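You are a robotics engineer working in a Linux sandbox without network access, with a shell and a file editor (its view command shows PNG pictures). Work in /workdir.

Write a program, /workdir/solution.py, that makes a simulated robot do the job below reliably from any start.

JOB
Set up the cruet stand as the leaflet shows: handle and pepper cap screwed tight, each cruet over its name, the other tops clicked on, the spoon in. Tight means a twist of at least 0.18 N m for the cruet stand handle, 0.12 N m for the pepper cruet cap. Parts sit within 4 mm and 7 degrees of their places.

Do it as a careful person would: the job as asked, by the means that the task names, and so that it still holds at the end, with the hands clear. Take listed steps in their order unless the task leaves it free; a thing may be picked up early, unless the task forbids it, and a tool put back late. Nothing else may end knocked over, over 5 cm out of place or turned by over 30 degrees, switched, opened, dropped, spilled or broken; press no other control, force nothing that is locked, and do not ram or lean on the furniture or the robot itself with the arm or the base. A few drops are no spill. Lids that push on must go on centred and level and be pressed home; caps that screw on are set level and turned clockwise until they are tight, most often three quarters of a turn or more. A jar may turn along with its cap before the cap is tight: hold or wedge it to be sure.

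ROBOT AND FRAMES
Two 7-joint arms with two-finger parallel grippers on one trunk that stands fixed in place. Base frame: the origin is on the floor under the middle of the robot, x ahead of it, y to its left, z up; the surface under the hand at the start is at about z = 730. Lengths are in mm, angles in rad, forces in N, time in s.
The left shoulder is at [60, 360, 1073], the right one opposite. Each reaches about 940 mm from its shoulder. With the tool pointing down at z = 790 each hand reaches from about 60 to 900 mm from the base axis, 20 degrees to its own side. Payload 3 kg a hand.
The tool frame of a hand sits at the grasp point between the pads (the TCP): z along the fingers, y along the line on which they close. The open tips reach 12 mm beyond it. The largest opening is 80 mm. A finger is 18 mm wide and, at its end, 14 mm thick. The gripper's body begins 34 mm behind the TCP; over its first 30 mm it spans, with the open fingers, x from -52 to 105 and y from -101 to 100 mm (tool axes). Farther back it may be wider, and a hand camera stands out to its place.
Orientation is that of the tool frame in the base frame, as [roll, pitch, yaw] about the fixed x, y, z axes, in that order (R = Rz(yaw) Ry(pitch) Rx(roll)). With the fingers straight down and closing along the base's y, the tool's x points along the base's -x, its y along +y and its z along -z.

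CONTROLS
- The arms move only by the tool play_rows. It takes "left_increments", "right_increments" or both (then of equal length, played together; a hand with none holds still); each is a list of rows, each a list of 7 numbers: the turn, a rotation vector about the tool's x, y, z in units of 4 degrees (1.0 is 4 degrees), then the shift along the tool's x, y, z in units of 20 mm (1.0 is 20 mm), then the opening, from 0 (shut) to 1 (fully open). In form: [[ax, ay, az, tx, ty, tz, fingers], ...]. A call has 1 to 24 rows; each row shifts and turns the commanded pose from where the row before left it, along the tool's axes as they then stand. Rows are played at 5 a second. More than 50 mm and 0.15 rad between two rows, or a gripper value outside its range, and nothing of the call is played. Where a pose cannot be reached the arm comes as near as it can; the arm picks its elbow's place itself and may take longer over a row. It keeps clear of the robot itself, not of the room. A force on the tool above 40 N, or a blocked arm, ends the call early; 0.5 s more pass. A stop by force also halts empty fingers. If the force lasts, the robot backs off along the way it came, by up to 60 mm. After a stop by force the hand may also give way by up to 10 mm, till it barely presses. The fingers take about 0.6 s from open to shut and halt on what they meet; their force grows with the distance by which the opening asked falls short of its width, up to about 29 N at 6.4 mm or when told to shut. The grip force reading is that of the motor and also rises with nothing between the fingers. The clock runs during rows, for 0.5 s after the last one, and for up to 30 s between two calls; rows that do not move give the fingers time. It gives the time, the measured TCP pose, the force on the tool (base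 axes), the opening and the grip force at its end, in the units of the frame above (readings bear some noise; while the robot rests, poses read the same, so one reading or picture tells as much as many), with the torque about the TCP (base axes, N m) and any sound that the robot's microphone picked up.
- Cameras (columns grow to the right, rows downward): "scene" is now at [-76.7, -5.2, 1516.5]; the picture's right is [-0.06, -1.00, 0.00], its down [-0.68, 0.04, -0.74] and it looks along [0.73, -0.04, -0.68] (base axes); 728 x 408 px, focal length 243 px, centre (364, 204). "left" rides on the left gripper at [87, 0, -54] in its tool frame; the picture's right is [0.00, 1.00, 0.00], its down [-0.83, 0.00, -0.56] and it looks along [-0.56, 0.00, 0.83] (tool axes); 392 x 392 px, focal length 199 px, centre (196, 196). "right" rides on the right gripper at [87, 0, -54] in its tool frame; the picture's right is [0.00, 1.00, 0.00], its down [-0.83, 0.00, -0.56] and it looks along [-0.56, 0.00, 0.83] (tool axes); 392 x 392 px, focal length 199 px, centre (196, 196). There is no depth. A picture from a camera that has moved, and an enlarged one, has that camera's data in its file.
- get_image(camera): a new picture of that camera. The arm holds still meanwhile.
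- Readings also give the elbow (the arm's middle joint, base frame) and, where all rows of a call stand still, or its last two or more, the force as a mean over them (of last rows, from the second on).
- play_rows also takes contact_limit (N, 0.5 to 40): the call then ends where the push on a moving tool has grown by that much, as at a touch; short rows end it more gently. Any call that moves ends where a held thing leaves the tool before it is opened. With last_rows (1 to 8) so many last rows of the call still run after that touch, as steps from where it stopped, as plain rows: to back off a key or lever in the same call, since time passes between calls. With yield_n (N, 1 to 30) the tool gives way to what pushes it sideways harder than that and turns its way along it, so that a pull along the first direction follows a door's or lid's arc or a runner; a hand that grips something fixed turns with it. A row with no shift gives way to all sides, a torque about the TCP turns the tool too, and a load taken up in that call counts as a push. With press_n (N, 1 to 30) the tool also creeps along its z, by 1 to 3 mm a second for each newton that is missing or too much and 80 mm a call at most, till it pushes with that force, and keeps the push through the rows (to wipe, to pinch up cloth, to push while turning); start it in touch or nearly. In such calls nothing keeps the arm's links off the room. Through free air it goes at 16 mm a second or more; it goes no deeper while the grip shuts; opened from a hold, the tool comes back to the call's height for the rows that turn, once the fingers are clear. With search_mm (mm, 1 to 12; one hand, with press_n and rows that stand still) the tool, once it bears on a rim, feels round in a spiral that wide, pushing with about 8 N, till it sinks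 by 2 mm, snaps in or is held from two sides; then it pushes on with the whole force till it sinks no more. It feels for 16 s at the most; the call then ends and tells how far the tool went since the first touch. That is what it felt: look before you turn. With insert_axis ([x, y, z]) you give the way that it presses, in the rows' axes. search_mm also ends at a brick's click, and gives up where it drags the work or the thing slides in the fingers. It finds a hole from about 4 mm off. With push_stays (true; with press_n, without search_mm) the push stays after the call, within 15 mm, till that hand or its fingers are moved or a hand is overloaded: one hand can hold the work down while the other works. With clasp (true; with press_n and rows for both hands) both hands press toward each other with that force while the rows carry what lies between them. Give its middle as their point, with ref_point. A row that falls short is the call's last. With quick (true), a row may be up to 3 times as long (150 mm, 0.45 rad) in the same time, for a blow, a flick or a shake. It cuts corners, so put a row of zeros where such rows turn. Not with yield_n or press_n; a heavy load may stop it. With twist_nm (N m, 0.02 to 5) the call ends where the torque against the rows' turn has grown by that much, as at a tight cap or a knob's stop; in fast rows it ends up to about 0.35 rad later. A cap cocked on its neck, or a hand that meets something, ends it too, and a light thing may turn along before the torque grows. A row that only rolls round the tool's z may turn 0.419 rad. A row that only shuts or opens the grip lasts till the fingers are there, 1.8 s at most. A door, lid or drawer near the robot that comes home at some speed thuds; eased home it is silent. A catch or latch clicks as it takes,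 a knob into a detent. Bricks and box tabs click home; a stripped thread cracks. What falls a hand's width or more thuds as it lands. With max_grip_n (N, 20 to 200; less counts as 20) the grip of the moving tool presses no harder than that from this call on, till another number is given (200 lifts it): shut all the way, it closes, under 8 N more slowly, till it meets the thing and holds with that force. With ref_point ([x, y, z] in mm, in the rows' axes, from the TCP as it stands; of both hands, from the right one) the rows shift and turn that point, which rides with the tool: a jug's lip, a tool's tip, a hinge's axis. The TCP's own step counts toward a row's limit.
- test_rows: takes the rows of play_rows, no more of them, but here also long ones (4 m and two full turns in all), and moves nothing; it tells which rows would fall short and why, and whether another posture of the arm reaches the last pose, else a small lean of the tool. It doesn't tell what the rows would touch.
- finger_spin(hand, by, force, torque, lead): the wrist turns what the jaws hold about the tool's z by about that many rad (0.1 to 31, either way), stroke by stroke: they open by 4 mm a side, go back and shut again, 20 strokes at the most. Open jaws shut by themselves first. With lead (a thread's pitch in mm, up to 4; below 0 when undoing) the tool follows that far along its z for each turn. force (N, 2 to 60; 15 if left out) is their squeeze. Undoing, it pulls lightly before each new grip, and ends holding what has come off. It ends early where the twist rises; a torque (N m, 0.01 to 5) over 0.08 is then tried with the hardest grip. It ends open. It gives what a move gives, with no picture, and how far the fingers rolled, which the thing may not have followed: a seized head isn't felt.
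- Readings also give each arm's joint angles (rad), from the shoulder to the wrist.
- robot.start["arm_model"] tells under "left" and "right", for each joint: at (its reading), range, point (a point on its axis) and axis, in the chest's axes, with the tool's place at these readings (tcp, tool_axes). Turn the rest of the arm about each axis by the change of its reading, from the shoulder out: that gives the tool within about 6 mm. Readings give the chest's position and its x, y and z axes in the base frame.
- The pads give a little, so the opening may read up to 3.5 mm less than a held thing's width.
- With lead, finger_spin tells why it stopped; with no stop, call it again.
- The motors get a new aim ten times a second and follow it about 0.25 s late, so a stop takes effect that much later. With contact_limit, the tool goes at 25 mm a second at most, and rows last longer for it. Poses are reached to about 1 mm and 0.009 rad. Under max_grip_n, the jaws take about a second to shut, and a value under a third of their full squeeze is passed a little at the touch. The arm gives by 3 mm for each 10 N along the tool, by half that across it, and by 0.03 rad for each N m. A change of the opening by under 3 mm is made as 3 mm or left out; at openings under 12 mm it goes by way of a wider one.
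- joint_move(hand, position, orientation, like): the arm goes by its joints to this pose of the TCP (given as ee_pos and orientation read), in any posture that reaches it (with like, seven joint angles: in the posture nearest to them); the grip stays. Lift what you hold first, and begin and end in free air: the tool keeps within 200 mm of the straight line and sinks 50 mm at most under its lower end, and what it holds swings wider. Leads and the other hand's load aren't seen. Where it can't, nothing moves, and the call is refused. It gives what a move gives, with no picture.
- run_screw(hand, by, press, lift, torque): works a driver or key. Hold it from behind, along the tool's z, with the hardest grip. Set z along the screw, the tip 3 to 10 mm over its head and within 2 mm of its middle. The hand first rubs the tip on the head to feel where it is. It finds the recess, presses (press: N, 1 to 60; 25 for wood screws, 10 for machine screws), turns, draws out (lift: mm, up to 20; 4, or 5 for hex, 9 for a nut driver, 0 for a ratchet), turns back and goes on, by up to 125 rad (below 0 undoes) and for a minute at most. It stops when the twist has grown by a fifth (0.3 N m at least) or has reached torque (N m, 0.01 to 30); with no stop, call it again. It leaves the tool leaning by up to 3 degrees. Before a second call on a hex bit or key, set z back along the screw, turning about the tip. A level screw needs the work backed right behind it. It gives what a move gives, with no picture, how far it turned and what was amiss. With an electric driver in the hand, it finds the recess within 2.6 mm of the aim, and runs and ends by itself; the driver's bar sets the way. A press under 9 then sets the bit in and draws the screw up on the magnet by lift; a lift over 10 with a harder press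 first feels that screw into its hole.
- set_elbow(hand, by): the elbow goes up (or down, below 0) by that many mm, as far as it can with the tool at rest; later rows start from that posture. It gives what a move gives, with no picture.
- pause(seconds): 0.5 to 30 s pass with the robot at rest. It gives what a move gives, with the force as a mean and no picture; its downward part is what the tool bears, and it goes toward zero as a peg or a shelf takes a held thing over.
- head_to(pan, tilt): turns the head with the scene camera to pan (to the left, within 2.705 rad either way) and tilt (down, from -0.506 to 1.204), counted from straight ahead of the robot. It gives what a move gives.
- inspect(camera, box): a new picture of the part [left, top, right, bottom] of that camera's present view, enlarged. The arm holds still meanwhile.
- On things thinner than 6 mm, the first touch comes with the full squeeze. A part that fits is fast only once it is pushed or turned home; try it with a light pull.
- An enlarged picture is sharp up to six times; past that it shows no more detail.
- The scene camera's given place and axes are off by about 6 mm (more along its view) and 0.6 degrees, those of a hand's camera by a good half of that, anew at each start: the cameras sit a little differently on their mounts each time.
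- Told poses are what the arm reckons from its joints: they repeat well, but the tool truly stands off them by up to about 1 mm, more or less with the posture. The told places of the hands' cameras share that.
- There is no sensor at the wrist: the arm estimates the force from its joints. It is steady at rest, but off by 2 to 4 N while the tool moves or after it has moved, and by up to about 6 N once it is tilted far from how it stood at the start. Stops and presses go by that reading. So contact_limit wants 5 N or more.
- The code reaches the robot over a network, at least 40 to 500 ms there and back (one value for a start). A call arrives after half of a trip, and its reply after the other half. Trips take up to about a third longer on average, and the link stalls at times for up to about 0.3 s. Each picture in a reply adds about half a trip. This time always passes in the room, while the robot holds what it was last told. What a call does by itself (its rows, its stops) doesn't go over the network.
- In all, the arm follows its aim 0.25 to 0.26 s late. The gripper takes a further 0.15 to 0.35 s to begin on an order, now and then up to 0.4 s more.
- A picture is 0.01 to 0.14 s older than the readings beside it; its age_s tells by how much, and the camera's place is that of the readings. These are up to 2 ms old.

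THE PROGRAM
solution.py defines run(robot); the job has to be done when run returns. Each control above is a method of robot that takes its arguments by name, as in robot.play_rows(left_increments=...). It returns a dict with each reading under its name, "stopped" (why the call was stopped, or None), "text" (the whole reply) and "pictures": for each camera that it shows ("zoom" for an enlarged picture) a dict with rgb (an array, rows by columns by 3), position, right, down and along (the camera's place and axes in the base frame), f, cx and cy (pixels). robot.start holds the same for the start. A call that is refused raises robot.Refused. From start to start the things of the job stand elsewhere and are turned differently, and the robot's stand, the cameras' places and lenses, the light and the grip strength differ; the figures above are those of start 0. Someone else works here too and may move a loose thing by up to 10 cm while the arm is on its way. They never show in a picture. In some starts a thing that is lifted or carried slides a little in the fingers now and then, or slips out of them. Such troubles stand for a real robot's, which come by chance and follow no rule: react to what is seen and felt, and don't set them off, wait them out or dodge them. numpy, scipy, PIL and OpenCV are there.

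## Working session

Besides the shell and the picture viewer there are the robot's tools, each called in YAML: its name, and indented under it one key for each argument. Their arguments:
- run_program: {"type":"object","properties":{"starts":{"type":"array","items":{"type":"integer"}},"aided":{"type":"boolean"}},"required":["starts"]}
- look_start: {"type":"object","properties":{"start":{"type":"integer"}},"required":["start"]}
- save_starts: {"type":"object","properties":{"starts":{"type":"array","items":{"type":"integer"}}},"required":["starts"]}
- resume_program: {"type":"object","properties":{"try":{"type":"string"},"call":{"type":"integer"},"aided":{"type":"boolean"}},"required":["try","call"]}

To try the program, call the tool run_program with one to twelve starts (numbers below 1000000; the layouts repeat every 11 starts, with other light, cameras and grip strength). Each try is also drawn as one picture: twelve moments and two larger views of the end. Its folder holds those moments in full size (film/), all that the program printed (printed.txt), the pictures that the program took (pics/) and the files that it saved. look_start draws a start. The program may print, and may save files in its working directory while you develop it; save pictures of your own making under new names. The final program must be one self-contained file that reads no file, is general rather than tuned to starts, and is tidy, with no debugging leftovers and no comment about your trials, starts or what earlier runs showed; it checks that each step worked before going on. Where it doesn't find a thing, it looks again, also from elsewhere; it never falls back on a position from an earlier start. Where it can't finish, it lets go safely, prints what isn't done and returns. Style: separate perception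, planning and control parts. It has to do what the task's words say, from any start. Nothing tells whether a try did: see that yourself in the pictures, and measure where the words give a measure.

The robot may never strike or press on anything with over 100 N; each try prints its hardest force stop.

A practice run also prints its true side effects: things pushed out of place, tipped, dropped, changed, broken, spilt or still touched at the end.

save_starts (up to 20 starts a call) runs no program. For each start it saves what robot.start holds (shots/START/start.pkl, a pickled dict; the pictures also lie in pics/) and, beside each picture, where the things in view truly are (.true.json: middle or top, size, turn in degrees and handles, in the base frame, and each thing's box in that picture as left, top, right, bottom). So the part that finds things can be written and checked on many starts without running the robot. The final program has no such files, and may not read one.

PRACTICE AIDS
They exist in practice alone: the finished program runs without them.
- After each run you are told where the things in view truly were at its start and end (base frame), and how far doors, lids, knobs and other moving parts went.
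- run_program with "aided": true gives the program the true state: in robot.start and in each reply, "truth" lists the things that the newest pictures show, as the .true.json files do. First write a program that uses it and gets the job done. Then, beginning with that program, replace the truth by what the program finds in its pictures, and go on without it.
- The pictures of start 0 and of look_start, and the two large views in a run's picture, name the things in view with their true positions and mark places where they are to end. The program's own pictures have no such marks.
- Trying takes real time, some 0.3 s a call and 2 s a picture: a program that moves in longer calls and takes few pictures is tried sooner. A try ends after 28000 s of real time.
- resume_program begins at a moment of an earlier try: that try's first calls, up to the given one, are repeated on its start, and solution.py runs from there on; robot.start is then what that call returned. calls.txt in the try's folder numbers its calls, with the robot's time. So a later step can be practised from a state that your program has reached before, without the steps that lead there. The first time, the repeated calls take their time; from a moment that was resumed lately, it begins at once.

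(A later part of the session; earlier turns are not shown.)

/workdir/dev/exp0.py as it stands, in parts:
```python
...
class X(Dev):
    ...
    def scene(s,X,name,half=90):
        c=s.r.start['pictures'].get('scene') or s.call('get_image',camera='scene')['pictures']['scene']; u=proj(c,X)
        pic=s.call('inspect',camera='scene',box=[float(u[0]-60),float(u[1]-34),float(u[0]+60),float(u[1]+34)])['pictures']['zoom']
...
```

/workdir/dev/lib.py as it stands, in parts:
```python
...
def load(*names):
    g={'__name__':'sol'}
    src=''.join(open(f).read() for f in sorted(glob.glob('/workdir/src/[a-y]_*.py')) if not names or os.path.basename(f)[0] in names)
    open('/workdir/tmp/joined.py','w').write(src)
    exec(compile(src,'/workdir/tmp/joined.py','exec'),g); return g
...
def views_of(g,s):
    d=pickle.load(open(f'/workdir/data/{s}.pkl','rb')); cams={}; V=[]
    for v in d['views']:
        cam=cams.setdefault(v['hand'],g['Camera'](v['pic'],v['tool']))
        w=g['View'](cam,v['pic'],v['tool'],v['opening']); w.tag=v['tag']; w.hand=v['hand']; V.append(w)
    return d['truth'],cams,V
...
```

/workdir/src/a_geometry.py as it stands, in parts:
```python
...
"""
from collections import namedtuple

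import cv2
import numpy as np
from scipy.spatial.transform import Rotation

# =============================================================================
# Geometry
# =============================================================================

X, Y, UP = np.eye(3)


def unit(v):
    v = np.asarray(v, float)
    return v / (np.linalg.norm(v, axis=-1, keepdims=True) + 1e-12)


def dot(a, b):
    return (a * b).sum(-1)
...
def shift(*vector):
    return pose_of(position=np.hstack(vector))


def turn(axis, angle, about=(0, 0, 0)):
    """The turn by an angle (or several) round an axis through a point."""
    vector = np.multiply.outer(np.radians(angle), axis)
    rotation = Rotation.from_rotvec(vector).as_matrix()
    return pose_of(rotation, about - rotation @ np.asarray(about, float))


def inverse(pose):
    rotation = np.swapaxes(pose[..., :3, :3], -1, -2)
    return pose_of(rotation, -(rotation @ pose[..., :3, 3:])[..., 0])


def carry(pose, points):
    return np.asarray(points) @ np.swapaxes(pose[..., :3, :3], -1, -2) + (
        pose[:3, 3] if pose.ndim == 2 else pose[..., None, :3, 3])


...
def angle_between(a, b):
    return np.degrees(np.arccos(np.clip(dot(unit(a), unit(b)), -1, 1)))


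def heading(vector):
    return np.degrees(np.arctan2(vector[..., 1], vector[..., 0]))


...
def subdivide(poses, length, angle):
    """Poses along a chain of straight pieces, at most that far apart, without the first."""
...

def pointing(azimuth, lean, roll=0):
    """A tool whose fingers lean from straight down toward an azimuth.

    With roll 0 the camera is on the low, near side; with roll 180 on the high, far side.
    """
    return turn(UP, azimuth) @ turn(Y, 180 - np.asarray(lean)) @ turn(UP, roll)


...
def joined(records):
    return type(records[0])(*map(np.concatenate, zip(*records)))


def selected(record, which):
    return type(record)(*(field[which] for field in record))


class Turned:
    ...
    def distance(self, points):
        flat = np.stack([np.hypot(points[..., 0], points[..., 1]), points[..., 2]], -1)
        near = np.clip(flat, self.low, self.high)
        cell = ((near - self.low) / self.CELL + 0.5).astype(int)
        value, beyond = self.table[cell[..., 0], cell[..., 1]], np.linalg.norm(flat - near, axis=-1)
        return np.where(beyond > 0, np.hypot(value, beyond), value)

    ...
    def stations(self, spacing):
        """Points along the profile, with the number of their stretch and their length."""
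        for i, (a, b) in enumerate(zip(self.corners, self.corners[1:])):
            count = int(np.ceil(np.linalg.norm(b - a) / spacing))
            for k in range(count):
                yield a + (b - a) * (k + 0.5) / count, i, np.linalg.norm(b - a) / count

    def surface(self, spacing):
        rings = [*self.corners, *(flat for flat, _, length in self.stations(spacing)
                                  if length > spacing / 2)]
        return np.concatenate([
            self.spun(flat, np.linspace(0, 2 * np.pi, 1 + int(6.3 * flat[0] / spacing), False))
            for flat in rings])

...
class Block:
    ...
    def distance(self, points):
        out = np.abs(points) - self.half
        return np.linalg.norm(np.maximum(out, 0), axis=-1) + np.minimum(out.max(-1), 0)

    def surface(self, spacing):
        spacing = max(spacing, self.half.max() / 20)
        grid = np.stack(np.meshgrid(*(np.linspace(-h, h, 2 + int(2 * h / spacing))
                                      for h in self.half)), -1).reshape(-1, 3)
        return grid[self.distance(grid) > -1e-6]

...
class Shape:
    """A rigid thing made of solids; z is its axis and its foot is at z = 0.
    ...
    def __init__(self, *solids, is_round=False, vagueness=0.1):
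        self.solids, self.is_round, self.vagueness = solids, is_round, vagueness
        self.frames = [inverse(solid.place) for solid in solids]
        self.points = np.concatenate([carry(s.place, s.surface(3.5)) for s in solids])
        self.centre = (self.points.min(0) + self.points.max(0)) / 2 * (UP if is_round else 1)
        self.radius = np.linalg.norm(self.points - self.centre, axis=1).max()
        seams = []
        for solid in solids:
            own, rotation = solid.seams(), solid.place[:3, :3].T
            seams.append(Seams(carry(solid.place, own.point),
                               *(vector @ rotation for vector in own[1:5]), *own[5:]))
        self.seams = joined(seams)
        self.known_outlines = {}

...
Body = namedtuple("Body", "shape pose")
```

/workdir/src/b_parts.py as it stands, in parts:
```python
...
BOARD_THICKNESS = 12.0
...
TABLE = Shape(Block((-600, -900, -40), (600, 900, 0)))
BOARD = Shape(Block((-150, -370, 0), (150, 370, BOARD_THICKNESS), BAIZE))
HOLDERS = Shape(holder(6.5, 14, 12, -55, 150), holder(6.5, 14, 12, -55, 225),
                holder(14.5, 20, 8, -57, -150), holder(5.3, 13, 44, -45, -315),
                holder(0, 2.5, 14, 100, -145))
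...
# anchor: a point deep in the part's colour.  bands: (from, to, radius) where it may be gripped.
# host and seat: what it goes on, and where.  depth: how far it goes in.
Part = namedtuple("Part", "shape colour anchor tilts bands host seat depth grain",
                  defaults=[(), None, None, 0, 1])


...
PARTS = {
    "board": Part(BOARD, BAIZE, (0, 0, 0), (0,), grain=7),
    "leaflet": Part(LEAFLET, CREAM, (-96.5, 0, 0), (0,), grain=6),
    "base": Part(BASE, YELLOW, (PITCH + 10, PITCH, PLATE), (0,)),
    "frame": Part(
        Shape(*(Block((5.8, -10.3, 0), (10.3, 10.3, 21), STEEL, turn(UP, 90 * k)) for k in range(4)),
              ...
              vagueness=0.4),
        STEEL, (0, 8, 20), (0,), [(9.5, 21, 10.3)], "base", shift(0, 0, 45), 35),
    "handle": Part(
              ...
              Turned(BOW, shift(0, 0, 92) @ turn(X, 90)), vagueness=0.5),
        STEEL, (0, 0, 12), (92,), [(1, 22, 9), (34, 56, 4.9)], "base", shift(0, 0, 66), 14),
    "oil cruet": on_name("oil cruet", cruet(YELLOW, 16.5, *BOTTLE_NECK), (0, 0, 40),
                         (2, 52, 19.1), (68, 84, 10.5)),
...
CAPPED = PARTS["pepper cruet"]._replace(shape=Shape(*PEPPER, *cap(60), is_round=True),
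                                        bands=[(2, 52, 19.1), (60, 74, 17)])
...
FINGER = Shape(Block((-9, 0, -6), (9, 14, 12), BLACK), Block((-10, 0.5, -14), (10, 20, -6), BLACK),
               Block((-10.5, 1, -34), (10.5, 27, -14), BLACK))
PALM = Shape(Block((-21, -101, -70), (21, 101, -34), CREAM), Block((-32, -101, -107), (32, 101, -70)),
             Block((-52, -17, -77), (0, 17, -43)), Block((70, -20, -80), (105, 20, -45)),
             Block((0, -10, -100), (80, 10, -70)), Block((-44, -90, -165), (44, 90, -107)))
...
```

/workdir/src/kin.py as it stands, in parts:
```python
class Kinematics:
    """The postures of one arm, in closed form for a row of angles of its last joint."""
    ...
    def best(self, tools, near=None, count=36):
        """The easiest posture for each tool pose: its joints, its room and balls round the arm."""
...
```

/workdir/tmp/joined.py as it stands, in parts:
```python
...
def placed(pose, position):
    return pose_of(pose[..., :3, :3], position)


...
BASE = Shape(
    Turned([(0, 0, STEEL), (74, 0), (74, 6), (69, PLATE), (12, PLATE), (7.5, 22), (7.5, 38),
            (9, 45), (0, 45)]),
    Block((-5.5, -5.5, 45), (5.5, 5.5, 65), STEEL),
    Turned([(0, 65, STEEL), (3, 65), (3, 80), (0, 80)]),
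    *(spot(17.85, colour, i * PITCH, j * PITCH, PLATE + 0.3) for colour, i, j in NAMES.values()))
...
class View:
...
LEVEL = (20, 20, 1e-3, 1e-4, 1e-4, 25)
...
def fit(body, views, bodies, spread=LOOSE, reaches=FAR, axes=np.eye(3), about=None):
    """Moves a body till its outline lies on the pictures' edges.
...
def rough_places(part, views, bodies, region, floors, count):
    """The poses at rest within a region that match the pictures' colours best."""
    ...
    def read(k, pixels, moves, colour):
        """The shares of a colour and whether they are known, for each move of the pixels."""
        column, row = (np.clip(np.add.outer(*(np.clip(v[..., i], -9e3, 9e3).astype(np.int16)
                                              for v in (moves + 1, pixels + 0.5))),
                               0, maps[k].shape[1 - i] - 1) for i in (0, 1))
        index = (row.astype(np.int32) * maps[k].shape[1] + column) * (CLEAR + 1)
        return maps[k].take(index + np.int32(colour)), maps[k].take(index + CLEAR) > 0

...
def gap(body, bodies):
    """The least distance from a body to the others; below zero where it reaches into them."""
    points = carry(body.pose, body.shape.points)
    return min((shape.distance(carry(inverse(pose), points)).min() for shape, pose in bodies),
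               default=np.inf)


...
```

```bash
cd /workdir && for i in 015 016 019 020; do echo "== $i"; sed -n '/^def run/,$p' runs/${i}_start0/solution.py | cut -c1-260; done; cat runs/0{09,10,16,19,20}_start0/log.txt | grep -E '>|stopped' | grep -v 'taken$' | cut -c1-330 | awk '{$2="";print}' | sort | uniq | head -14; cat runs/021_start0/log.txt | grep -E '^(step|open|shut)' | cut -c1-150 | head -12
```

```text
== 015
def run(robot):
    d=X(robot); h='right'
    S=np.array([741.3,-45.0,741.7]); T=S+rz(-2)@[28.28,-28.28,14]
    P=np.array([630,-110,741.7]); R=tool(45,65,180)
    d.see(h,d.pose(h)[0],45,'p1'); d.move(h,[700,-160,900],tool(90,65,180)); R=tool(90,65,180)
    d.move(h,T+[0,0,64+48]-R[:,2]*3,v=20); d.see(h,T+[0,0,60],55,'p2')
    d.move(h,T+[0,0,64-2]-R[:,2]*3,v=5,contact_limit=6); d.st(h,'down'); d.note(T+[0,0,64]-R[:,2]*3)
    d.jaws(h,40); d.rel(h,-R[:,2]*50); tr(d); d.rel(h,[0,-30,80])
    C=np.array([753.4,-215.4,741.7]); R=tool(70,42,180)
    d.jaws(h,52); go(d,h,C+[0,0,16]-R[:,2]*60,R); d.move(h,C+[0,0,13]-R[:,2]*4.5,v=12,contact_limit=8); d.jaws(h,0); d.rel(h,[0,0,110],v=20)
    d.see(h,d.pose(h)[0],35,'c1'); R=tool(100,42,180); G=T+[0,0,13]-R[:,2]*4.5
    d.move(h,G+[0,-40,80],R); d.move(h,G+[0,0,76],v=15); d.see(h,T+[0,0,70],40,'c2')
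    d.move(h,G+[0,0,54],v=2,contact_limit=6); d.st(h,'down'); d.note('cap bottom',d.pose(h)[0]-G); tr(d)
    d.jaws(h,42); d.see(h,T+[0,0,70],40,'c3'); tr(d)
== 016
def run(robot):
    d=X(robot); h='right'; d.grip[h]=46/80
    T=np.array([769.1,-74.1,755.7]); R=tool(110,60,180); G=T+[0,0,66+10]-R[:,2]*6
    d.move(h,G,R,v=5,w=0.08)
    ax=[float(x) for x in R.T@[0,0,-1]]
    for k in range(16):
        d.jaws(h,0); d.press(h,10,n=3)
        r=d.arc(h,T,-32,step=4,press_n=10,insert_axis=ax,twist_nm=0.25)
        d.jaws(h,44)
        if k%2==0 or r['stopped']: tr(d)
        if r['stopped']: break
        z=d.pose(h)[0][2]; G[2]=min(G[2],z+0.5); R2=rz(-32)@R; d.cmd[h]=None
        d.move(h,T+rz(-32)@(G-T),R2,v=10); d.arc(h,T,32,step=7)
== 019
def run(robot):
    d=X(robot); h='right'
    C=np.array([753.4,-215.4,741.7]); P=np.array([630,-110,741.7]); R=tool(45,0)
    d.jaws(h,52); go(d,h,C+[0,0,60],R); d.move(h,C+[0,0,14],v=12,contact_limit=8); d.jaws(h,0); d.rel(h,[0,0,110],v=20)
    d.move(h,P+[0,0,14+78]); d.move(h,P+[0,0,14+62],v=2,contact_limit=6); d.st(h,'down'); d.jaws(h,44); d.cmd[h]=None
    d.move(h,P+[0,0,66+9],tool(-20,0)); d.jaws(h,0); tr(d)
    for k in range(5):
        d.press(h,10,n=3)
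        r=d.arc(h,P,-110,step=10,press_n=10,twist_nm=0.3); d.jaws(h,44); tr(d); d.rel(h,[0,0,10]); d.cmd[h]=None
        d.move(h,P+[0,0,74-1.2*k],tool(-20,0)); d.jaws(h,0)
    for f in (10,15,20,25,25):
        d.note('--- press',f)
        d.call('pause',seconds=1); d.st(h,'gripped')
        d.press(h,f,n=5,push_stays=True); d.call('pause',seconds=1); d.st(h,'pressed')
        for i in range(3):
            r=d.arc(h,P,-8,step=1.5,press_n=f,push_stays=True); d.call('pause',seconds=1); d.st(h,'rest')
        d.press(h,1,n=8); d.call('pause',seconds=1); d.st(h,'eased')
        d.jaws(h,44); d.call('pause',seconds=1); d.st(h,'open')
        tr(d)
        d.rel(h,[0,0,20]); d.cmd[h]=None
        d.move(h,P+[0,0,69],tool(-20,0),v=10); d.jaws(h,0)
== 020
def run(robot):
    d=X(robot); h='right'; L='left'
    d.rel(h,[0,0,30],v=10); tr(d); d.move(h,[600,-60,1010],tool(60,0)); t=tr(d)
    c=np.array(t['pepper cruet']['centre']); G=np.array([*d.pose(h)[0][:2],c[2]-35+18]); R=tool(-75,105,0)
    d.jaws(L,70); K=Kin(robot.start,L) if 'arm_model' in robot.start else None
    d.jmove(L,G-R[:,2]*150+[0,0,40],R,like=[0.05,0.62,0.4,2.05,2.15,1.4,-2.9]); d.move(L,G-R[:,2]*70); d.see(L,G+[0,0,20],70,'a')
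    d.move(L,G-R[:,2]*3,v=12,contact_limit=8); d.st(L,'before'); d.jaws(L,0); d.st(h,'right'); tr(d); d.see(L,G+[0,0,20],70,'b')
    for k in range(3):
        d.call('pause',seconds=1); d.st(L,'L'); d.st(h,'R')
        r=d.call('finger_spin',hand=h,by=9.0,force=25,torque=0.22,lead=4.0); d.note(r['stopped']); d.st(L,'L'); d.st(h,'R'); tr(d)
    d.call('get_image',camera='scene')
>  finger_spin fingers rolled: 0.035 | strokes: 2 | stopped: the twist at the wrist rose to the torque asked for
>  finger_spin fingers rolled: 7.138 | strokes: 5 | stopped: the twist at the wrist rose to the torque asked for
>  play_rows right hand out of reach, approached as far as the arm can: row 4 (row 4: joint 5, 6 at its end (1 is at the shoulder); short by 1.0 mm and 0.07 rad)
>  play_rows stopped in row 10 (right hand): the force on the tool changed by as much as was asked; the commanded pose now lies on the row's line, as far along as the tool got
>  play_rows stopped in row 8 (right hand): the force on the tool changed by as much as was asked; the commanded pose now lies on the row's line, as far along as the tool got
stopped  in row 10 (right hand): the force on the tool changed by as much as was asked; the commanded pose now lies on the row's line, as far along as the tool got
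stopped  in row 8 (right hand): the force on the tool changed by as much as was asked; the commanded pose now lies on the row's line, as far along as the tool got
open az 57.6 R [0.13, 0.25, -0.08] L [-0.27, 0.08, -0.1] [(973.0, -152.0), (1011.0, 72.0)]
shut az 57.6 R [0.12, 0.28, -0.08] L [-0.29, 0.04, -0.06] [(973.0, -152.0), (1011.0, 72.0)]
step az 54.9 R [0.12, 0.24, 0.1] L [-0.23, 0.05, -0.35] [(973.0, -153.0), (1011.0, 69.0)]
step az 52.3 R [0.1, 0.25, 0.3] L [-0.24, -0.01, -0.49] [(973.0, -153.0), (1011.0, 69.0)]
step az 49.1 R [0.18, 0.17, 0.4] L [-0.2, -0.08, -0.55] [(973.0, -153.0), (1011.0, 68.0)]
open az 48.5 R [0.17, 0.12, 0.04] L [-0.21, -0.05, -0.04] [(973.0, -153.0), (1011.0, 69.0)]
step az 46.3 R [0.09, 0.07, 0.41] L [-0.19, -0.17, -0.31] [(973.0, -153.0), (1011.0, 69.0)]
step az 42.8 R [0.11, 0.12, 0.34] L [-0.33, -0.17, -0.26] [(973.0, -153.0), (1011.0, 69.0)]
step az 40.1 R [0.17, 0.07, 0.32] L [-0.39, -0.16, -0.24] [(973.0, -153.0), (1011.0, 69.0)]
open az 39.6 R [0.18, -0.03, 0.05] L [-0.25, -0.06, -0.12] [(973.0, -153.0), (1011.0, 69.0)]
step az 37.0 R [0.3, 0.13, 0.23] L [-0.27, -0.15, -0.31] [(973.0, -153.0), (1011.0, 69.0)]
step az 33.7 R [0.16, 0.21, 0.26] L [-0.37, -0.12, -0.41] [(973.0, -153.0), (1011.0, 69.0)]
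```

```bash
cd /workdir && python - <<'EOF'
import re
p='src/b_parts.py'; s=open(p).read()
s=s.replace('''# host and seat: what it goes on, and where.  depth: how far it goes in.
Part = namedtuple("Part", "shape colour anchor tilts bands host seat depth grain",
                  defaults=[(), None, None, 0, 1])''','''# host and seat: what it goes on, and where.  depth: how far it goes in.
# tilts: how it usually rests.  spins: the sides from which it can be gripped.
Part = namedtuple("Part", "shape colour anchor tilts bands host seat depth spins grain",
                  defaults=[(), None, None, 0, range(0, 360, 15), 1])''')
s=s.replace('''"base", shift(0, 0, 45), 35),''','''"base", shift(0, 0, 45), 35, (0, 90, 180, 270)),''')
s=s.replace('''[(1, 22, 9), (34, 56, 4.9)], "base", shift(0, 0, 66), 14),''','''[(1, 22, 9), (34, 56, 4.9)], "base",
        shift(0, 0, 68) @ turn(UP, 125), 12, (90, 270)),''')
open(p,'w').write(s)
p='src/a_geometry.py'; s=open(p).read()
s=s.replace('''from collections import namedtuple

import cv2''','''from collections import namedtuple
from copy import copy
from itertools import islice, product

import cv2''')
s=s.replace('''        self.radius = np.linalg.norm(self.points - self.centre, axis=1).max()
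''','''        self.radius = np.linalg.norm(self.points - self.centre, axis=1).max()
        self.corners = np.array(list(product(*zip(self.points.min(0), self.points.max(0)))))
''')
s=s.replace('''def pointing(azimuth''','''def raised(pose, height):
    return shift(0, 0, height) @ pose


def drawn_back(tool, length):
    return tool @ shift(0, 0, -length)


def pointing(azimuth''')
s=s.rstrip()+'''


def assembled(pose, bodies):
    """One body out of several, with its own frame at a pose."""
    solids = []
    for body in bodies:
        for solid in map(copy, body.shape.solids):
            solid.place = inverse(pose) @ body.pose @ solid.place
            solids.append(solid)
    return Body(Shape(*solids), pose)


'''
open(p,'w').write(s)
kin=open('src/kin.py').read().strip('\n')
open('src/d_planning.py','w').write('''
# =============================================================================
# Planning
# =============================================================================

HANDS = {"left": 1, "right": -1}
AMPLE, TIGHT = 12.0, 2.5    # gaps between the robot and other things: plenty, and the least
PLAY = 5.0                  # gap between an open finger and the thing that it takes or leaves
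RUN_UP = 50.0               # the open hand comes and goes this far along its fingers
ARM_RADII = np.array([50, 55, 62, 62, 58, 58, 62])


'''+kin+'''


def gripper_points():
    """Points on the shut gripper, the side to which each opens, and the extra room it needs."""
    palm, finger = (np.concatenate([carry(s.place, s.surface(spacing)) for s in shape.solids])
                    for shape, spacing in ((PALM, 15), (FINGER, 6)))
    palm, finger = palm[PALM.distance(palm) > -1], finger[FINGER.distance(finger) > -1]
    side = np.repeat([0, 1, -1], [len(palm), len(finger), len(finger)])
    return np.vstack([palm, finger, finger * (1, -1, 1)]), side, 4.0 * (side == 0)


HAND_POINTS, HAND_SIDES, HAND_SLACK = gripper_points()


def least_gaps(points, slack, bodies):
    """For each row of points, the least gap to the bodies; the flat ground may come nearer."""
    flat = np.float32(points).reshape(-1, 3)
    slack, columns = np.broadcast_to(slack, points.shape[:-1]).ravel(), flat.T.copy()
    gaps, reach = np.full(len(flat), AMPLE), slack.max() + AMPLE
    low, high = columns.min(1), columns.max(1)
    for shape, pose in bodies:
        corners = carry(pose, shape.corners)
        start, end = corners.min(0) - reach, corners.max(0) + reach
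        if (start < high).all() and (end > low).all():
            near = np.flatnonzero((columns[2] < end[2]) & (columns[1] > start[1]) & (
                columns[1] < end[1]) & (columns[0] > start[0]) & (columns[0] < end[0]))
            found = shape.distance(carry(inverse(pose), flat[near])) - slack[near]
            gaps[near] = np.minimum(gaps[near], found + 1.5 * (shape in (BOARD, TABLE)))
    return gaps.reshape(points.shape[:-1]).min(-1)


def hand_gaps(tools, openings, bodies):
    """The least gap between the gripper and the bodies, for each tool pose."""
    halves, gaps = np.broadcast_to(openings, len(tools)) / 2, np.empty(len(tools))
    for i in range(0, len(tools), 200):
        batch = slice(i, i + 200)
        points = HAND_POINTS + np.multiply.outer(np.outer(halves[batch], HAND_SIDES), Y)
        gaps[batch] = least_gaps(carry(tools[batch], points), HAND_SLACK, bodies)
    return gaps


Grasps = namedtuple("Grasps", "tool width cost")        # the tool's pose in the part's frame
Station = namedtuple("Station", "pose lift")            # a part at rest, and its way up from there
Access = namedtuple("Access", "cost tool")              # for each grasp, its best use at a station
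Move = namedtuple("Move", "name hand width source target station")
STRAIGHT_UP = np.outer([20, 50, 90], UP)


def grasps_of(part):
    """The ways to hold a part between the pads with nothing else of the gripper touching it."""
    found = []
    for low, high, radius in part.bands:
        line = np.outer(np.arange(low, high, 0.25), UP)
        spots = [(0, 3), (0, 7)] + [(3, 7), (-3, 7)] * (high - low < 15)
        heights = np.linspace(low, high, 2 * max(1, round((high - low) / 16)) + 1)[1::2]
        for height, lean, roll, (across, along) in product(heights, range(0, 170, 10), (0, 180), spots):
            tool = shift(0, 0, height) @ pointing(0, lean, roll) @ shift(-across, 0, -along)
            on_pad = carry(inverse(tool), line)
            touch = 0.25 * ((np.abs(on_pad[:, 0]) < 8.5) & (np.abs(on_pad[:, 2] - 3) < 8.5)).sum()
            if touch >= 4.5:
                found.append((tool, 2 * radius, 5 / touch + 0.04 * np.hypot(across, along - 3)
                              + 0.6 * (roll == 0) + abs(height - part.shape.centre[2] - 10) / 150))
    grasps = Grasps(*map(np.array, zip(*found)))
    itself = [Body(part.shape, turn(UP, -part.spins[0]))]
    fitting = hand_gaps(grasps.tool, grasps.width + 2, itself) > 0.3
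    for back in (0, 8, 16, 30):
        fitting &= hand_gaps(drawn_back(grasps.tool, back), grasps.width + 2 * PLAY, itself) > TIGHT
    return selected(grasps, fitting)


def seat_station(part, host, post):
    """A part's seat on its host; the way up leads away from the stand's post, under the handle."""
    pose = host @ part.seat
    away = (pose[:3, 3] - post) * (1, 1, 0)
    aside = 30 * unit(away) * (np.linalg.norm(away) > 10)
    return Station(pose, np.array([part.depth / 2 * UP, (part.depth + 6) * UP, *(
        aside + (part.depth + rise) * UP for rise in (16, 50, 90, 130))]))


class Planner:
    """Chooses hands, grasps, put-down spots, viewpoints and the ways between them."""

    def __init__(self, start):
        self.arms = {hand: Kinematics(start, hand) for hand in HANDS}
        self.known_grasps, self.shunned = {}, []

    def grasps(self, part):
        if part.shape not in self.known_grasps:
            self.known_grasps[part.shape] = grasps_of(part)
        return self.known_grasps[part.shape]

    def strain(self, hand, tools, bodies):
        """The cost of tool poses for an arm: endless out of reach or where the arm meets a body."""
        _, room, balls = self.arms[hand].best(tools, count=12)
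        gaps = least_gaps(balls, ARM_RADII, bodies)
        cost = 4 * np.maximum(0.4 - room, 0) + 0.05 * (AMPLE - gaps)
        for other, tool in self.shunned:
            alike = np.linalg.norm((tools - tool)[:, :3] * (1, 1, 1, 0.02), axis=(1, 2)) < 0.6
            cost += 3 * alike * (other == hand)
        return np.where((room > 0.1) & (gaps > TIGHT), cost, np.inf)

    def access(self, part, grasps, station, bodies, wanted=True):
        """How well each hand can take a part from a station, or leave it there, with each grasp."""
        tools = station.pose @ turn(UP, part.spins) @ grasps.tool[:, None]
        count, tools = tools.shape[:2], tools.reshape(-1, 4, 4)
        widths = np.repeat(grasps.width, count[1])
        gaps = np.where(np.repeat(wanted & (grasps.width > 0), count[1]) & (tools[:, 2, 2] < 0.3)
                        & (np.abs(tools[:, 2, 1]) < 0.75), AMPLE, 0)
        itself = [Body(part.shape, station.pose)]
        stages = [(back, 0 * UP, PLAY, []) for back in (0, 15, 32)]
        stages += [(RUN_UP, rise * UP, PLAY, itself) for rise in (0, 40, 85)]
        stages += [(0, offset, 0, []) for offset in station.lift]
        for back, offset, play, more in stages:
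            live = np.flatnonzero(gaps > TIGHT)
            gaps[live] = np.minimum(gaps[live], hand_gaps(
                shift(offset) @ drawn_back(tools[live], back), widths[live] + 2 * play, bodies + more))
        live, found = np.flatnonzero(gaps > TIGHT), {}
        for hand in HANDS:
            cost = np.full(len(tools), np.inf)
            if len(live):
                cost[live] = (6 / gaps[live] + 3 * np.abs(tools[live, 2, 1]) + 0.5 * tools[live, 2, 2]
                              + self.strain(hand, tools[live], bodies)
                              + self.strain(hand, raised(drawn_back(tools[live], RUN_UP), 120), []) / 2)
            cost = cost.reshape(count)
            found[hand] = Access(cost.min(1), tools[np.arange(count[0]) * count[1] + cost.argmin(1)])
        return found

    @staticmethod
    def link(name, grasps, source, target, station):
        """The cheapest move with one hand and one grasp between two stations, if there is any."""
        costs = {hand: grasps.cost + source[hand].cost + target[hand].cost for hand in source}
        hand = min(costs, key=lambda one: costs[one].min())
        i = costs[hand].argmin()
        if np.isfinite(costs[hand][i]):
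            return Move(name, hand, grasps.width[i], source[hand].tool[i], target[hand].tool[i], station)
        return None

    @staticmethod
    def spots(part, board, bodies, liking):
        """Stations on free parts of the board; `liking` scores places."""
        places = carry(board, [(x, y, BOARD_THICKNESS) for x in range(-110, 111, 10)
                               for y in range(-320, 321, 10)])
        room = np.min([shape.distance(carry(inverse(pose), places + 8 * UP))
                       for shape, pose in bodies if shape not in (BOARD, TABLE)], 0)
        for tilt in part.tilts:
            needed = 12 + (part.shape.radius if tilt else np.hypot(*part.shape.points.T[:2]).max())
            score = np.where(room > needed, np.minimum(room - needed, 50) + liking(places), -np.inf)
            for _ in range(3 if tilt else 6):
                place = places[score.argmax()]
                if not np.isfinite(score.max()):
                    break
                score[np.linalg.norm(places - place, axis=1) < 50] = -np.inf
                for azimuth in range(0, 360, 90 if tilt % 180 else 360):
                    pose = turn(UP, azimuth) @ turn(X, tilt) @ shift(-part.shape.centre)
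                    depth = carry(pose, part.shape.points)[:, 2].min()
                    yield Station(shift(place - depth * UP) @ pose, STRAIGHT_UP)

    def departure(self, name, scene, bodies):
        """The grasps for a part, and the hands' access to it where it is now."""
        part, pose, held = scene.parts[name], scene.poses[name], scene.held
        grasps = self.grasps(part)
        if held:
            tool = turn(UP, -part.spins[0]) @ inverse(held.grip)
            grasps = joined([grasps, Grasps(tool[None], [held.width], [0])])
            cost = np.append(np.full(len(grasps.cost) - 1, np.inf), 0)
            return grasps, {held.hand: Access(cost, pose @ turn(UP, part.spins[0]) @ grasps.tool)}
        rest = gap(Body(part.shape, pose), bodies)
        free = all(gap(Body(part.shape, raised(pose, rise)), bodies) > min(rest, 0) - 1
                   for rise in (5, 12, 25))
        return grasps, self.access(part, grasps, Station(pose, STRAIGHT_UP), bodies, free)

    def transfer(self, name, scene, stations, ignored=()):
        """The next move that takes a part to one of the stations, at once or by way of a spot."""
        part, bodies = scene.parts[name], scene.obstacles(name, *ignored)
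        grasps, source = self.departure(name, scene, bodies)
        usable = np.any([np.isfinite(access.cost) for access in source.values()], 0)
        if not usable.any():
            return None
        for station in stations:
            move = self.link(name, grasps, source, self.access(part, grasps, station, bodies, usable),
                             station)
            if move:
                return move
        target = self.access(part, grasps, stations[0], bodies)
        if not any(np.isfinite(access.cost).any() for access in target.values()):
            return None
        for spot in self.spots(part, scene.poses["board"], bodies,
                               lambda places: -np.abs(places[:, 1]) / 8 - places[:, 0] / 12):
            move = self.link(name, grasps, source, self.access(part, grasps, spot, bodies, usable), spot)
            if move and self.link(name, grasps, self.access(part, grasps, spot, bodies), target, None):
                return move
        return None

    def clearing(self, name, scene, *places):
        """A move that takes a part to a spot away from some places."""
        def liking(spots):
            distances = np.linalg.norm(spots[:, None] - np.array(places), axis=-1).min(1)
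            return np.minimum(distances, 200) - np.abs(spots[:, 1]) / 10

        spots = list(self.spots(scene.parts[name], scene.poses["board"], scene.obstacles(name), liking))
        return self.transfer(name, scene, spots) if spots else None

    def next_move(self, name, scene, stations):
        """A move toward the stations, or else one that clears the way for it."""
        move = self.transfer(name, scene, stations)
        places = scene.centre(name), stations[0].pose[:3, 3]
        if move or scene.held:
            return move or self.clearing(name, scene, places[1])
        distances = {other: np.linalg.norm(scene.centre(other) - places, axis=1).min()
                     for other in scene.loose() if other != name}
        near = [other for other in sorted(distances, key=distances.get) if distances[other] < 170]
        for count in range(1, len(near) + 1):
            if self.transfer(name, scene, stations, near[:count]):
                return next(filter(None, (self.clearing(other, scene, *places)
                                          for other in near[count - 1::-1])), None)
        return None

    def gaps_along(self, hand, tools, opening, bodies, load=None):
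        """The least gap that arm, gripper and load leave to the bodies at each of the tool poses."""
        balls = self.arms[hand].best(tools, count=12)[2]
        gaps = np.minimum(hand_gaps(tools, opening, bodies), least_gaps(balls, ARM_RADII, bodies))
        if load:
            gaps = np.minimum(gaps, least_gaps(
                carry(tools @ load.pose, load.shape.points[::5]), 0, bodies))
        return gaps

    def crossings(self, hand, start, end, opening, bodies, load):
        """Ways up, across and down between two tool poses that keep clear, the lowest first."""
        for rise in range(0, 300, 30):
            height = max(start[2, 3], end[2, 3]) + rise
            way = [raised(pose, height - pose[2, 3]) for pose in (start, end)]
            if self.gaps_along(hand, subdivide(way[:1] + way, 20, 8), opening, bodies, load).min() > 9:
                yield way + [end]

    def workable(self, hand, tools, opening, bodies):
        """Which of the tool poses an arm reaches with plenty of room."""
        tools = np.array(tools)
        return np.isfinite(self.strain(hand, tools, bodies)) & (hand_gaps(tools, opening, bodies) > 9)

''')
EOF
git init -q 2>/dev/null; rm -f src/kin.py.bak; mv src/kin.py dev/kin_old.py
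cat > tmp/p1.py <<'EOF'
import sys; sys.path.insert(0,'dev'); from lib import *
g=load('a','b','c','d'); globals().update(g)
st=pickle.load(open('shots/0/start.pkl','rb'))
P=Planner(st); print(len(HAND_POINTS))
class S:
    held=None
    def __init__(s,w): s.parts=dict(PARTS); s.poses={k:v for k,v in w.items() if k!='holders'}; s.on=['base']
    def obstacles(s,*no): 
        b=s.poses['board']; return [Body(TABLE,b),Body(HOLDERS,b)]+[Body(s.parts[n].shape,p) for n,p in s.poses.items() if n not in no]
    def centre(s,n): return carry(s.poses[n],s.parts[n].shape.centre)
    def loose(s): return [n for n in s.poses if s.parts[n].host and n not in s.on]
def desc(T):
    z=T[:3,2]; lean=angle_between(z,-UP); az=heading(z) if lean>1 else heading(-T[:3,0]); return 'az%.0f l%.0f r%d'%(az,lean,180*(T[2,0]>0))
for L in map(int,sys.argv[1:]):
    s=S(pickle.load(open(f'tmp/w{L}.pkl','rb'))); print('layout',L)
    for n in ['frame','handle','oil cruet','vinegar cruet','pepper cruet','mustard cruet','oil stopper','vinegar stopper','mustard lid','spoon']:
        if n=='pepper cruet': s.parts[n]=CAPPED; del s.poses['pepper cap']
        part=s.parts[n]
        for k in range(4):
            t=time.time(); stn=seat_station(part,s.poses[part.host],s.poses['base'][:3,3]); m=P.next_move(n,s,[stn])
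            if m is None: print('  ',n,'NO PLAN %.0fs'%(time.time()-t)); s.poses[n]=stn.pose; break
            G=inverse(s.poses[m.name])@m.source; ob=s.obstacles(m.name)
            print('  ',m.name,m.hand,'h%.0f'%G[2,3],desc(m.source),'->',desc(m.target),'' if m.station is stn else 'SPOT %s t%.0f'%(m.station.pose[:2,3].round(),angle_between(m.station.pose[:3,2],UP)),'gaps',hand_gaps(np.array([m.source,m.target]),m.width+10,ob).round(1),'%.0fs'%(time.time()-t),flush=True)
            s.poses[m.name]=m.station.pose
            if m.station is stn: break
        s.on.append(n)
        if n=='handle': s.poses[n]=s.poses['base']@shift(0,0,66)@turn(UP,90)
EOF
export OMP_NUM_THREADS=1 OPENBLAS_NUM_THREADS=1; (python tmp/p1.py 0 2 > tmp/o1 2>&1 &) ; sleep 2; python tmp/p1.py 4 6; sleep 5; cat tmp/o1
```

```text
1393
layout 4
   frame NO PLAN 0s
   handle NO PLAN 0s
   mustard cruet left h44 az-120 l0 r0 -> az30 l0 r180 SPOT [786. 339.] t0 gaps [12. 12.] 17s
   oil cruet left h8 az-31 l31 r180 -> az90 l20 r180 SPOT [635. -82.] t90 gaps [ 5.9 11.7] 5s
   oil cruet left h77 az-34 l18 r0 -> az-105 l80 r180  gaps [ 6.7 12. ] 2s
   vinegar cruet left h77 az60 l80 r180 -> az15 l80 r180  gaps [12. 12.] 1s
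   pepper cruet left h46 az-90 l20 r0 -> az0 l70 r180 SPOT [635. -40.] t0 gaps [12. 12.] 10s
   pepper cruet right h73 az0 l60 r180 -> az90 l60 r180  gaps [12.   4.7] 3s
   mustard cruet left h58 az-75 l60 r180 -> az-45 l60 r180  gaps [12.   4.1] 2s
   oil stopper left h29 az114 l22 r0 -> az-105 l60 r180  gaps [6.7 6.6] 1s
   vinegar stopper left h26 az-46 l21 r0 -> az30 l70 r180  gaps [2.8 5.3] 1s
   mustard lid NO PLAN 8s
   spoon right h56 az165 l5 r0 -> az0 l90 r180  gaps [3.2 3.1] 0s
layout 6
   frame NO PLAN 0s
   handle NO PLAN 1s
   oil cruet left h79 az-30 l0 r0 -> az30 l0 r180 SPOT [635. -40.] t0 gaps [12. 12.] 5s
   oil cruet left h77 az0 l80 r180 -> az-75 l80 r180  gaps [12.   5.1] 2s
   vinegar cruet left h77 az30 l80 r180 -> az15 l80 r180  gaps [12. 12.] 1s
   pepper cruet left h67 az-92 l0 r0 -> az0 l90 r180 SPOT [635. -40.] t0 gaps [11.6 12. ] 10s
   pepper cruet right h73 az0 l60 r180 -> az90 l60 r180  gaps [12.   4.7] 3s
   mustard cruet left h58 az15 l60 r180 -> az-45 l60 r180  gaps [12.   4.1] 2s
   oil stopper left h30 az34 l32 r0 -> az-105 l50 r180  gaps [6.1 7.3] 1s
   vinegar stopper left h24 az-68 l1 r0 -> az15 l90 r180  gaps [6.9 5.8] 1s
   mustard lid NO PLAN 6s
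   spoon right h57 az124 l20 r0 -> az-0 l80 r180  gaps [4.2 3.2] 0s
1393
layout 0
   frame NO PLAN 1s
   handle NO PLAN 4s
   oil cruet left h77 az-75 l80 r180 -> az-76 l80 r180  gaps [12.   5.1] 2s
   vinegar cruet left h77 az-60 l80 r180 -> az-1 l80 r180  gaps [12.  11.2] 2s
   pepper cruet left h70 az-30 l30 r180 -> az-75 l30 r180 SPOT [633.  46.] t0 gaps [12. 12.] 11s
   pepper cruet right h73 az0 l60 r180 -> az104 l60 r180  gaps [12.   6.9] 4s
   mustard cruet NO PLAN 5s
   oil stopper left h30 az-146 l32 r0 -> az-91 l50 r180  gaps [6.1 7.3] 1s
   vinegar stopper left h27 az-99 l1 r0 -> az14 l90 r180  gaps [6.8 6.7] 1s
   mustard lid NO PLAN 3s
   spoon right h56 az-2 l5 r0 -> az-16 l90 r180  gaps [3.2 3.1] 0s
layout 2
   frame NO PLAN 0s
   handle left h10 az6 l8 r180 -> az-90 l8 r180 SPOT [614. 469.] t92 gaps [4.6 5.2] 1s
   handle left h46 az90 l12 r0 -> az35 l80 r180  gaps [2.9 9.1] 0s
   oil cruet left h83 az0 l20 r180 -> az-150 l20 r180 SPOT [614.  12.] t0 gaps [12. 12.] 5s
   oil cruet left h81 az0 l40 r0 -> az-120 l40 r0  gaps [12.   4.2] 2s
   vinegar cruet left h77 az30 l80 r180 -> az15 l80 r180  gaps [12. 12.] 1s
   pepper cruet left h70 az-30 l20 r180 -> az-45 l20 r180 SPOT [ 754. -118.] t0 gaps [12. 12.] 9s
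   pepper cruet right h73 az0 l60 r180 -> az90 l60 r180  gaps [12.   4.7] 3s
   mustard cruet left h57 az0 l23 r0 -> az-45 l80 r180  gaps [10.6  4.6] 1s
   oil stopper left h30 az53 l12 r0 -> az-105 l70 r180  gaps [6.8 7.4] 1s
   vinegar stopper left h23 az-106 l29 r0 -> az-0 l29 r0 SPOT [ 733. -128.] t91 gaps [4.1 4.1] 3s
   vinegar stopper right h27 az-180 l1 r0 -> az60 l90 r180  gaps [6.8 6.7] 1s
   mustard lid NO PLAN 2s
   spoon NO PLAN 0s
```

```bash
cd /workdir && sed -n '1,/^def desc/p' tmp/p1.py > tmp/p0.py && cat > tmp/p2.py <<'EOF'
exec(open('tmp/p0.py').read())
def cls(G): return 'h%.0f l%.0f r%d'%(G[2,3],angle_between(G[:3,2],-UP),180*(G[1,1]<0))
s=S(pickle.load(open('tmp/w0.pkl','rb')))
for n in ['frame','handle','oil cruet','vinegar cruet','pepper cruet','mustard cruet','oil stopper','vinegar stopper','mustard lid','spoon']:
    if n=='pepper cruet': s.parts[n]=CAPPED; del s.poses['pepper cap']
    part=s.parts[n]; stn=seat_station(part,s.poses[part.host],s.poses['base'][:3,3])
    if n in ('frame','handle','mustard cruet','mustard lid'):
        ob=s.obstacles(n); G,src=P.departure(n,s,ob); tg=P.access(part,G,stn,ob)
        print(n,len(G.cost))
        for tag,A in (('src',src),('tgt',tg)):
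            ok=np.isfinite(A['left'].cost)|np.isfinite(A['right'].cost)
            print('  ',tag,ok.sum(),sorted({cls(t) for t,o in zip(G.tool,ok) if o and t[1,1]<0})[:30])
    s.poses[n]=stn.pose
    if n=='handle': s.poses[n]=s.poses['base']@shift(0,0,66)@turn(UP,90)
EOF
export OMP_NUM_THREADS=1 OPENBLAS_NUM_THREADS=1; python tmp/p2.py
```

```text
Traceback (most recent call last):
  File "/workdir/tmp/p2.py", line 1, in <module>
    exec(open('tmp/p0.py').read())
    ~~~~^^^^^^^^^^^^^^^^^^^^^^^^^^
  File "<string>", line 12
    def desc(T):
                ^
IndentationError: expected an indented block after function definition on line 12
```

```bash
cd /workdir && sed -n '1,/^    z=T/p' tmp/p1.py > tmp/p0.py; export OMP_NUM_THREADS=1 OPENBLAS_NUM_THREADS=1; python tmp/p2.py
```

```text
1393
frame 0
   src 0 []
   tgt 0 []
handle 72
   src 13 ['h10 l100 r180', 'h11 l90 r180', 'h44 l100 r180', 'h45 l90 r180', 'h9 l110 r180']
   tgt 13 ['h46 l60 r180', 'h46 l70 r180', 'h46 l80 r180', 'h47 l50 r180', 'h47 l70 r180', 'h48 l60 r180', 'h49 l50 r180']
mustard cruet 158
   src 0 []
   tgt 14 ['h56 l90 r180', 'h57 l70 r180', 'h57 l80 r180', 'h58 l60 r180', 'h59 l70 r180', 'h60 l60 r180', 'h61 l50 r180']
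mustard lid 136
   src 26 ['h14 l30 r180', 'h15 l20 r180', 'h16 l0 r180', 'h16 l10 r180', 'h16 l20 r180', 'h16 l30 r180', 'h16 l50 r180', 'h17 l10 r180', 'h17 l20 r180', 'h17 l30 r180', 'h17 l40 r180']
   tgt 0 []
```

```bash
cd /workdir && python - <<'EOF'
p='src/d_planning.py'; s=open(p).read()
s=s.replace("spots = [(0, 3), (0, 7)] + [(3, 7), (-3, 7)] * (high - low < 15)","spots = [(0, 3), (0, 7)] + [(0, 9), (4, 8), (-4, 8)] * (high - low < 25)")
s=s.replace("grasps.width + 2 * PLAY, itself) > TIGHT","grasps.width + 2 * PLAY, itself) > 2")
s=s.replace('''        stages = [(back, 0 * UP, PLAY, []) for back in (0, 15, 32)]
        stages += [(RUN_UP, rise * UP, PLAY, itself) for rise in (0, 40, 85)]
        stages += [(0, offset, 0, []) for offset in station.lift]
        for back, offset, play, more in stages:
''','''        stages = [(back, 0 * UP, []) for back in (0, 15, 32)]
        stages += [(RUN_UP, rise * UP, itself) for rise in (0, 40, 85)]
        stages += [(0, offset, []) for offset in station.lift]
        for back, offset, more in stages:
''').replace("widths[live] + 2 * play","widths[live] + 2 * PLAY")
open(p,'w').write(s)
p='src/b_parts.py'; s=open(p).read()
s=s.replace("[(9.5, 21, 10.3)]","[(12, 21, 10.3)]")
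open(p,'w').write(s)
EOF
cat >> tmp/p2.py <<'EOF'
EOF
export OMP_NUM_THREADS=1 OPENBLAS_NUM_THREADS=1; python tmp/p2.py
cat > tmp/p3.py <<'EOF'
exec(open('tmp/p0.py').read())
K=P.arms['right']
for lean in (0,10,20,30,40,60):
    print(lean,[ (az,K.best(placed(pointing(az,lean,180),(870,-26,798)),count=12)[1].round(2)[0],K.best(placed(pointing(az,lean,180),(870,-26,798)),count=60)[1].round(2)[0]) for az in (0,30,60,90)])
s=S(pickle.load(open('tmp/w2.pkl','rb')))
for n in s.poses: print(n,s.centre(n).round(),angle_between(s.poses[n][:3,2],UP).round(),heading(s.poses[n][:3,2]).round(),round(gap(Body(s.parts[n].shape,s.poses[n]),s.obstacles(n)),1))
EOF
python tmp/p3.py | sed 's/np.float64//g'
```

```text
1393
frame 22
   src 18 ['h24 l0 r180', 'h25 l10 r180', 'h25 l20 r180', 'h25 l30 r180', 'h25 l40 r180', 'h25 l50 r180', 'h26 l0 r180']
   tgt 21 ['h24 l0 r180', 'h24 l60 r180', 'h25 l10 r180', 'h25 l20 r180', 'h25 l30 r180', 'h25 l40 r180', 'h25 l50 r180', 'h26 l0 r180']
handle 177
   src 69 ['h10 l100 r180', 'h11 l120 r180', 'h11 l90 r180', 'h13 l110 r180', 'h14 l100 r180', 'h15 l90 r180', 'h40 l100 r180', 'h40 l120 r180', 'h41 l90 r180', 'h42 l110 r180', 'h43 l100 r180', 'h43 l130 r180', 'h44 l100 r180', 'h44 l120 r180', 'h45 l90 r180', 'h48 l100 r180', 'h49 l90 r180', 'h5 l110 r180', 'h6 l100 r180', 'h6 l130 r180', 'h7 l120 r180', 'h7 l90 r180', 'h8 l110 r180', 'h8 l140 r180', 'h9 l110 r180', 'h9 l130 r180']
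   tgt 31 ['h42 l80 r180', 'h44 l70 r180', 'h46 l60 r180', 'h46 l70 r180', 'h46 l80 r180', 'h47 l50 r180', 'h47 l70 r180', 'h47 l80 r180', 'h48 l60 r180', 'h48 l70 r180', 'h49 l40 r180', 'h49 l50 r180', 'h49 l90 r180', 'h50 l60 r180', 'h50 l80 r180', 'h51 l50 r180']
mustard cruet 172
   src 0 []
   tgt 14 ['h56 l90 r180', 'h57 l70 r180', 'h57 l80 r180', 'h58 l60 r180', 'h59 l70 r180', 'h60 l60 r180', 'h61 l50 r180']
mustard lid 170
   src 37 ['h13 l40 r180', 'h14 l30 r180', 'h16 l0 r180', 'h16 l10 r180', 'h16 l20 r180', 'h16 l30 r180', 'h16 l40 r180', 'h17 l10 r180', 'h17 l30 r180', 'h17 l60 r180', 'h18 l0 r180', 'h18 l10 r180', 'h18 l20 r180', 'h18 l30 r180', 'h18 l40 r180', 'h18 l50 r180']
   tgt 42 ['h10 l60 r180', 'h10 l80 r180', 'h10 l90 r180', 'h11 l50 r180', 'h11 l60 r180', 'h11 l70 r180', 'h11 l80 r180', 'h12 l50 r180', 'h12 l70 r180', 'h13 l60 r180', 'h13 l70 r180', 'h13 l90 r180', 'h14 l50 r180', 'h14 l60 r180', 'h15 l50 r180', 'h15 l80 r180', 'h16 l70 r180', 'h17 l60 r180', 'h18 l50 r180', 'h5 l90 r180', 'h7 l80 r180', 'h8 l70 r180', 'h9 l90 r180']
1393
0 [(0, (-1.0), (-1.0)), (30, (-1.0), (-1.0)), (60, (-1.0), (-1.0)), (90, (-1.0), (-1.0))]
10 [(0, (-1.0), (-1.0)), (30, (-1.0), (-1.0)), (60, (-1.0), (-1.0)), (90, (-1.0), (-1.0))]
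20 [(0, (-1.0), (-1.0)), (30, (-1.0), (-1.0)), (60, (-1.0), (-1.0)), (90, (-1.0), (-1.0))]
30 [(0, (0.08), (0.11)), (30, (0.21), (0.22)), (60, (-1.0), (-1.0)), (90, (-1.0), (-1.0))]
40 [(0, (0.34), (0.35)), (30, (0.4), (0.39)), (60, (-1.0), (0.09)), (90, (-1.0), (-1.0))]
60 [(0, (0.3), (0.31)), (30, (0.28), (0.28)), (60, (0.21), (0.31)), (90, (-1.0), (-1.0))]
board [724.  92. 736.] 0.0 -72.0 -0.5
leaflet [1045.  175.  859.] 0.0 0.0 -6.8
base [725.  91. 782.] 0.0 -29.0 -0.0
frame [ 782. -241.  752.] 0.0 116.0 0.0
mustard lid [881. -68. 748.] 74.0 3.0 -1.1
oil stopper [608. 251. 752.] 82.0 -127.0 0.0
vinegar stopper [766. 191. 752.] 91.0 -106.0 0.0
oil cruet [844.  43. 784.] 0.0 93.0 0.0
vinegar cruet [734. 332. 784.] 0.0 -69.0 0.0
handle [ 676. -177.  749.] 92.0 6.0 0.0
spoon [625. -70. 751.] 95.0 -36.0 0.0
mustard cruet [914. 256. 756.] 103.0 -179.0 1.1
pepper cap [697. -96. 755.] 0.0 -28.0 0.0
pepper cruet [783. 422. 777.] 0.0 -30.0 -0.0
```

```bash
cd /workdir && cat > tmp/t10.py <<'EOF'
import sys; sys.path.insert(0,'dev'); from lib import *
g=load('a','b','c'); globals().update(g)
cals=pickle.load(open('tmp/cals.pkl','rb'))
for s in range(11):
    T,cams,V=views_of(g,s); t0=time.time()
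    F=[v for v in V if v.tag=='first']; o=''
    for v in F:
        c=[fit(Body(BASE,p),[v],[],LEVEL) for p in rough_places(PARTS['base'],[v],[],((500,-300),(1000,300)),[742],4)]
        c.sort(key=merit,reverse=True)
        o+=' | %s gain %s '%(v.hand[0],cals[s][v.hand][1])+' '.join('%s %.0f s%.2f'%((f.pose[:2,3]-T['cruet stand base']['centre'][:2]).round(),heading(f.pose[:3,0]),f.support) for f in c[:2])
    print(s,o,'%.0fs'%(time.time()-t0))
EOF
export OMP_NUM_THREADS=1 OPENBLAS_NUM_THREADS=1; python tmp/t10.py
```

```text
0  | l gain [1.01 1.06 1.1 ] [ 1. -0.] -2 s0.50 | r gain [0.97 1.   1.03] [-2.  5.] -1 s0.57 2s
1  | l gain [0.93 0.9  0.96] [ 68. -21.] 3 s0.63 [57. -1.] -30 s0.23 | r gain [1.11 1.08 1.08] [ 71. -16.] 3 s0.67 1s
2  | l gain [1.07 1.09 1.11] [ 2. -3.] -0 s0.61 | r gain [1.   1.02 1.04] [-2. -5.] 0 s0.64 1s
3  | l gain [0.92 0.91 0.9 ] [-3. -2.] 0 s0.67 | r gain [0.94 0.91 0.91] [-3. -5.] 0 s0.66 1s
4  | l gain [1.17 1.13 1.14] [3. 1.] -1 s0.64 | r gain [0.84 0.85 0.87] [-0. -2.] 0 s0.62 0s
5  | l gain [1.   0.95 0.92] [-3.  3.] 1 s0.60 | r gain [0.97 0.95 0.94] [-1.  2.] 1 s0.69 [17. 71.] -121 s0.34 1s
6  | l gain [1.   1.06 1.1 ] [-1.  1.] -0 s0.52 | r gain [0.94 0.94 0.91] [-2. -7.] 0 s0.63 1s
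7  | l gain [1.1  1.09 1.08] [ 3. -0.] -0 s0.64 | r gain [1.07 1.07 1.06] [ 0. -8.] 0 s0.64 1s
8  | l gain [1.16 1.13 1.08] [ 2. -2.] -1 s0.66 | r gain [1.05 1.03 0.98] [ 6. -1.] 0 s0.65 0s
9  | l gain [0.94 0.9  0.86] [ 1. -8.] 0 s0.60 | r gain [1.02 1.02 1.02] [-1.  1.] 1 s0.67 1s
10  | l gain [0.9  0.9  0.91] [-2. -8.] -0 s0.65 | r gain [0.92 0.85 0.81] [-0. -5.] 0 s0.60 1s
```

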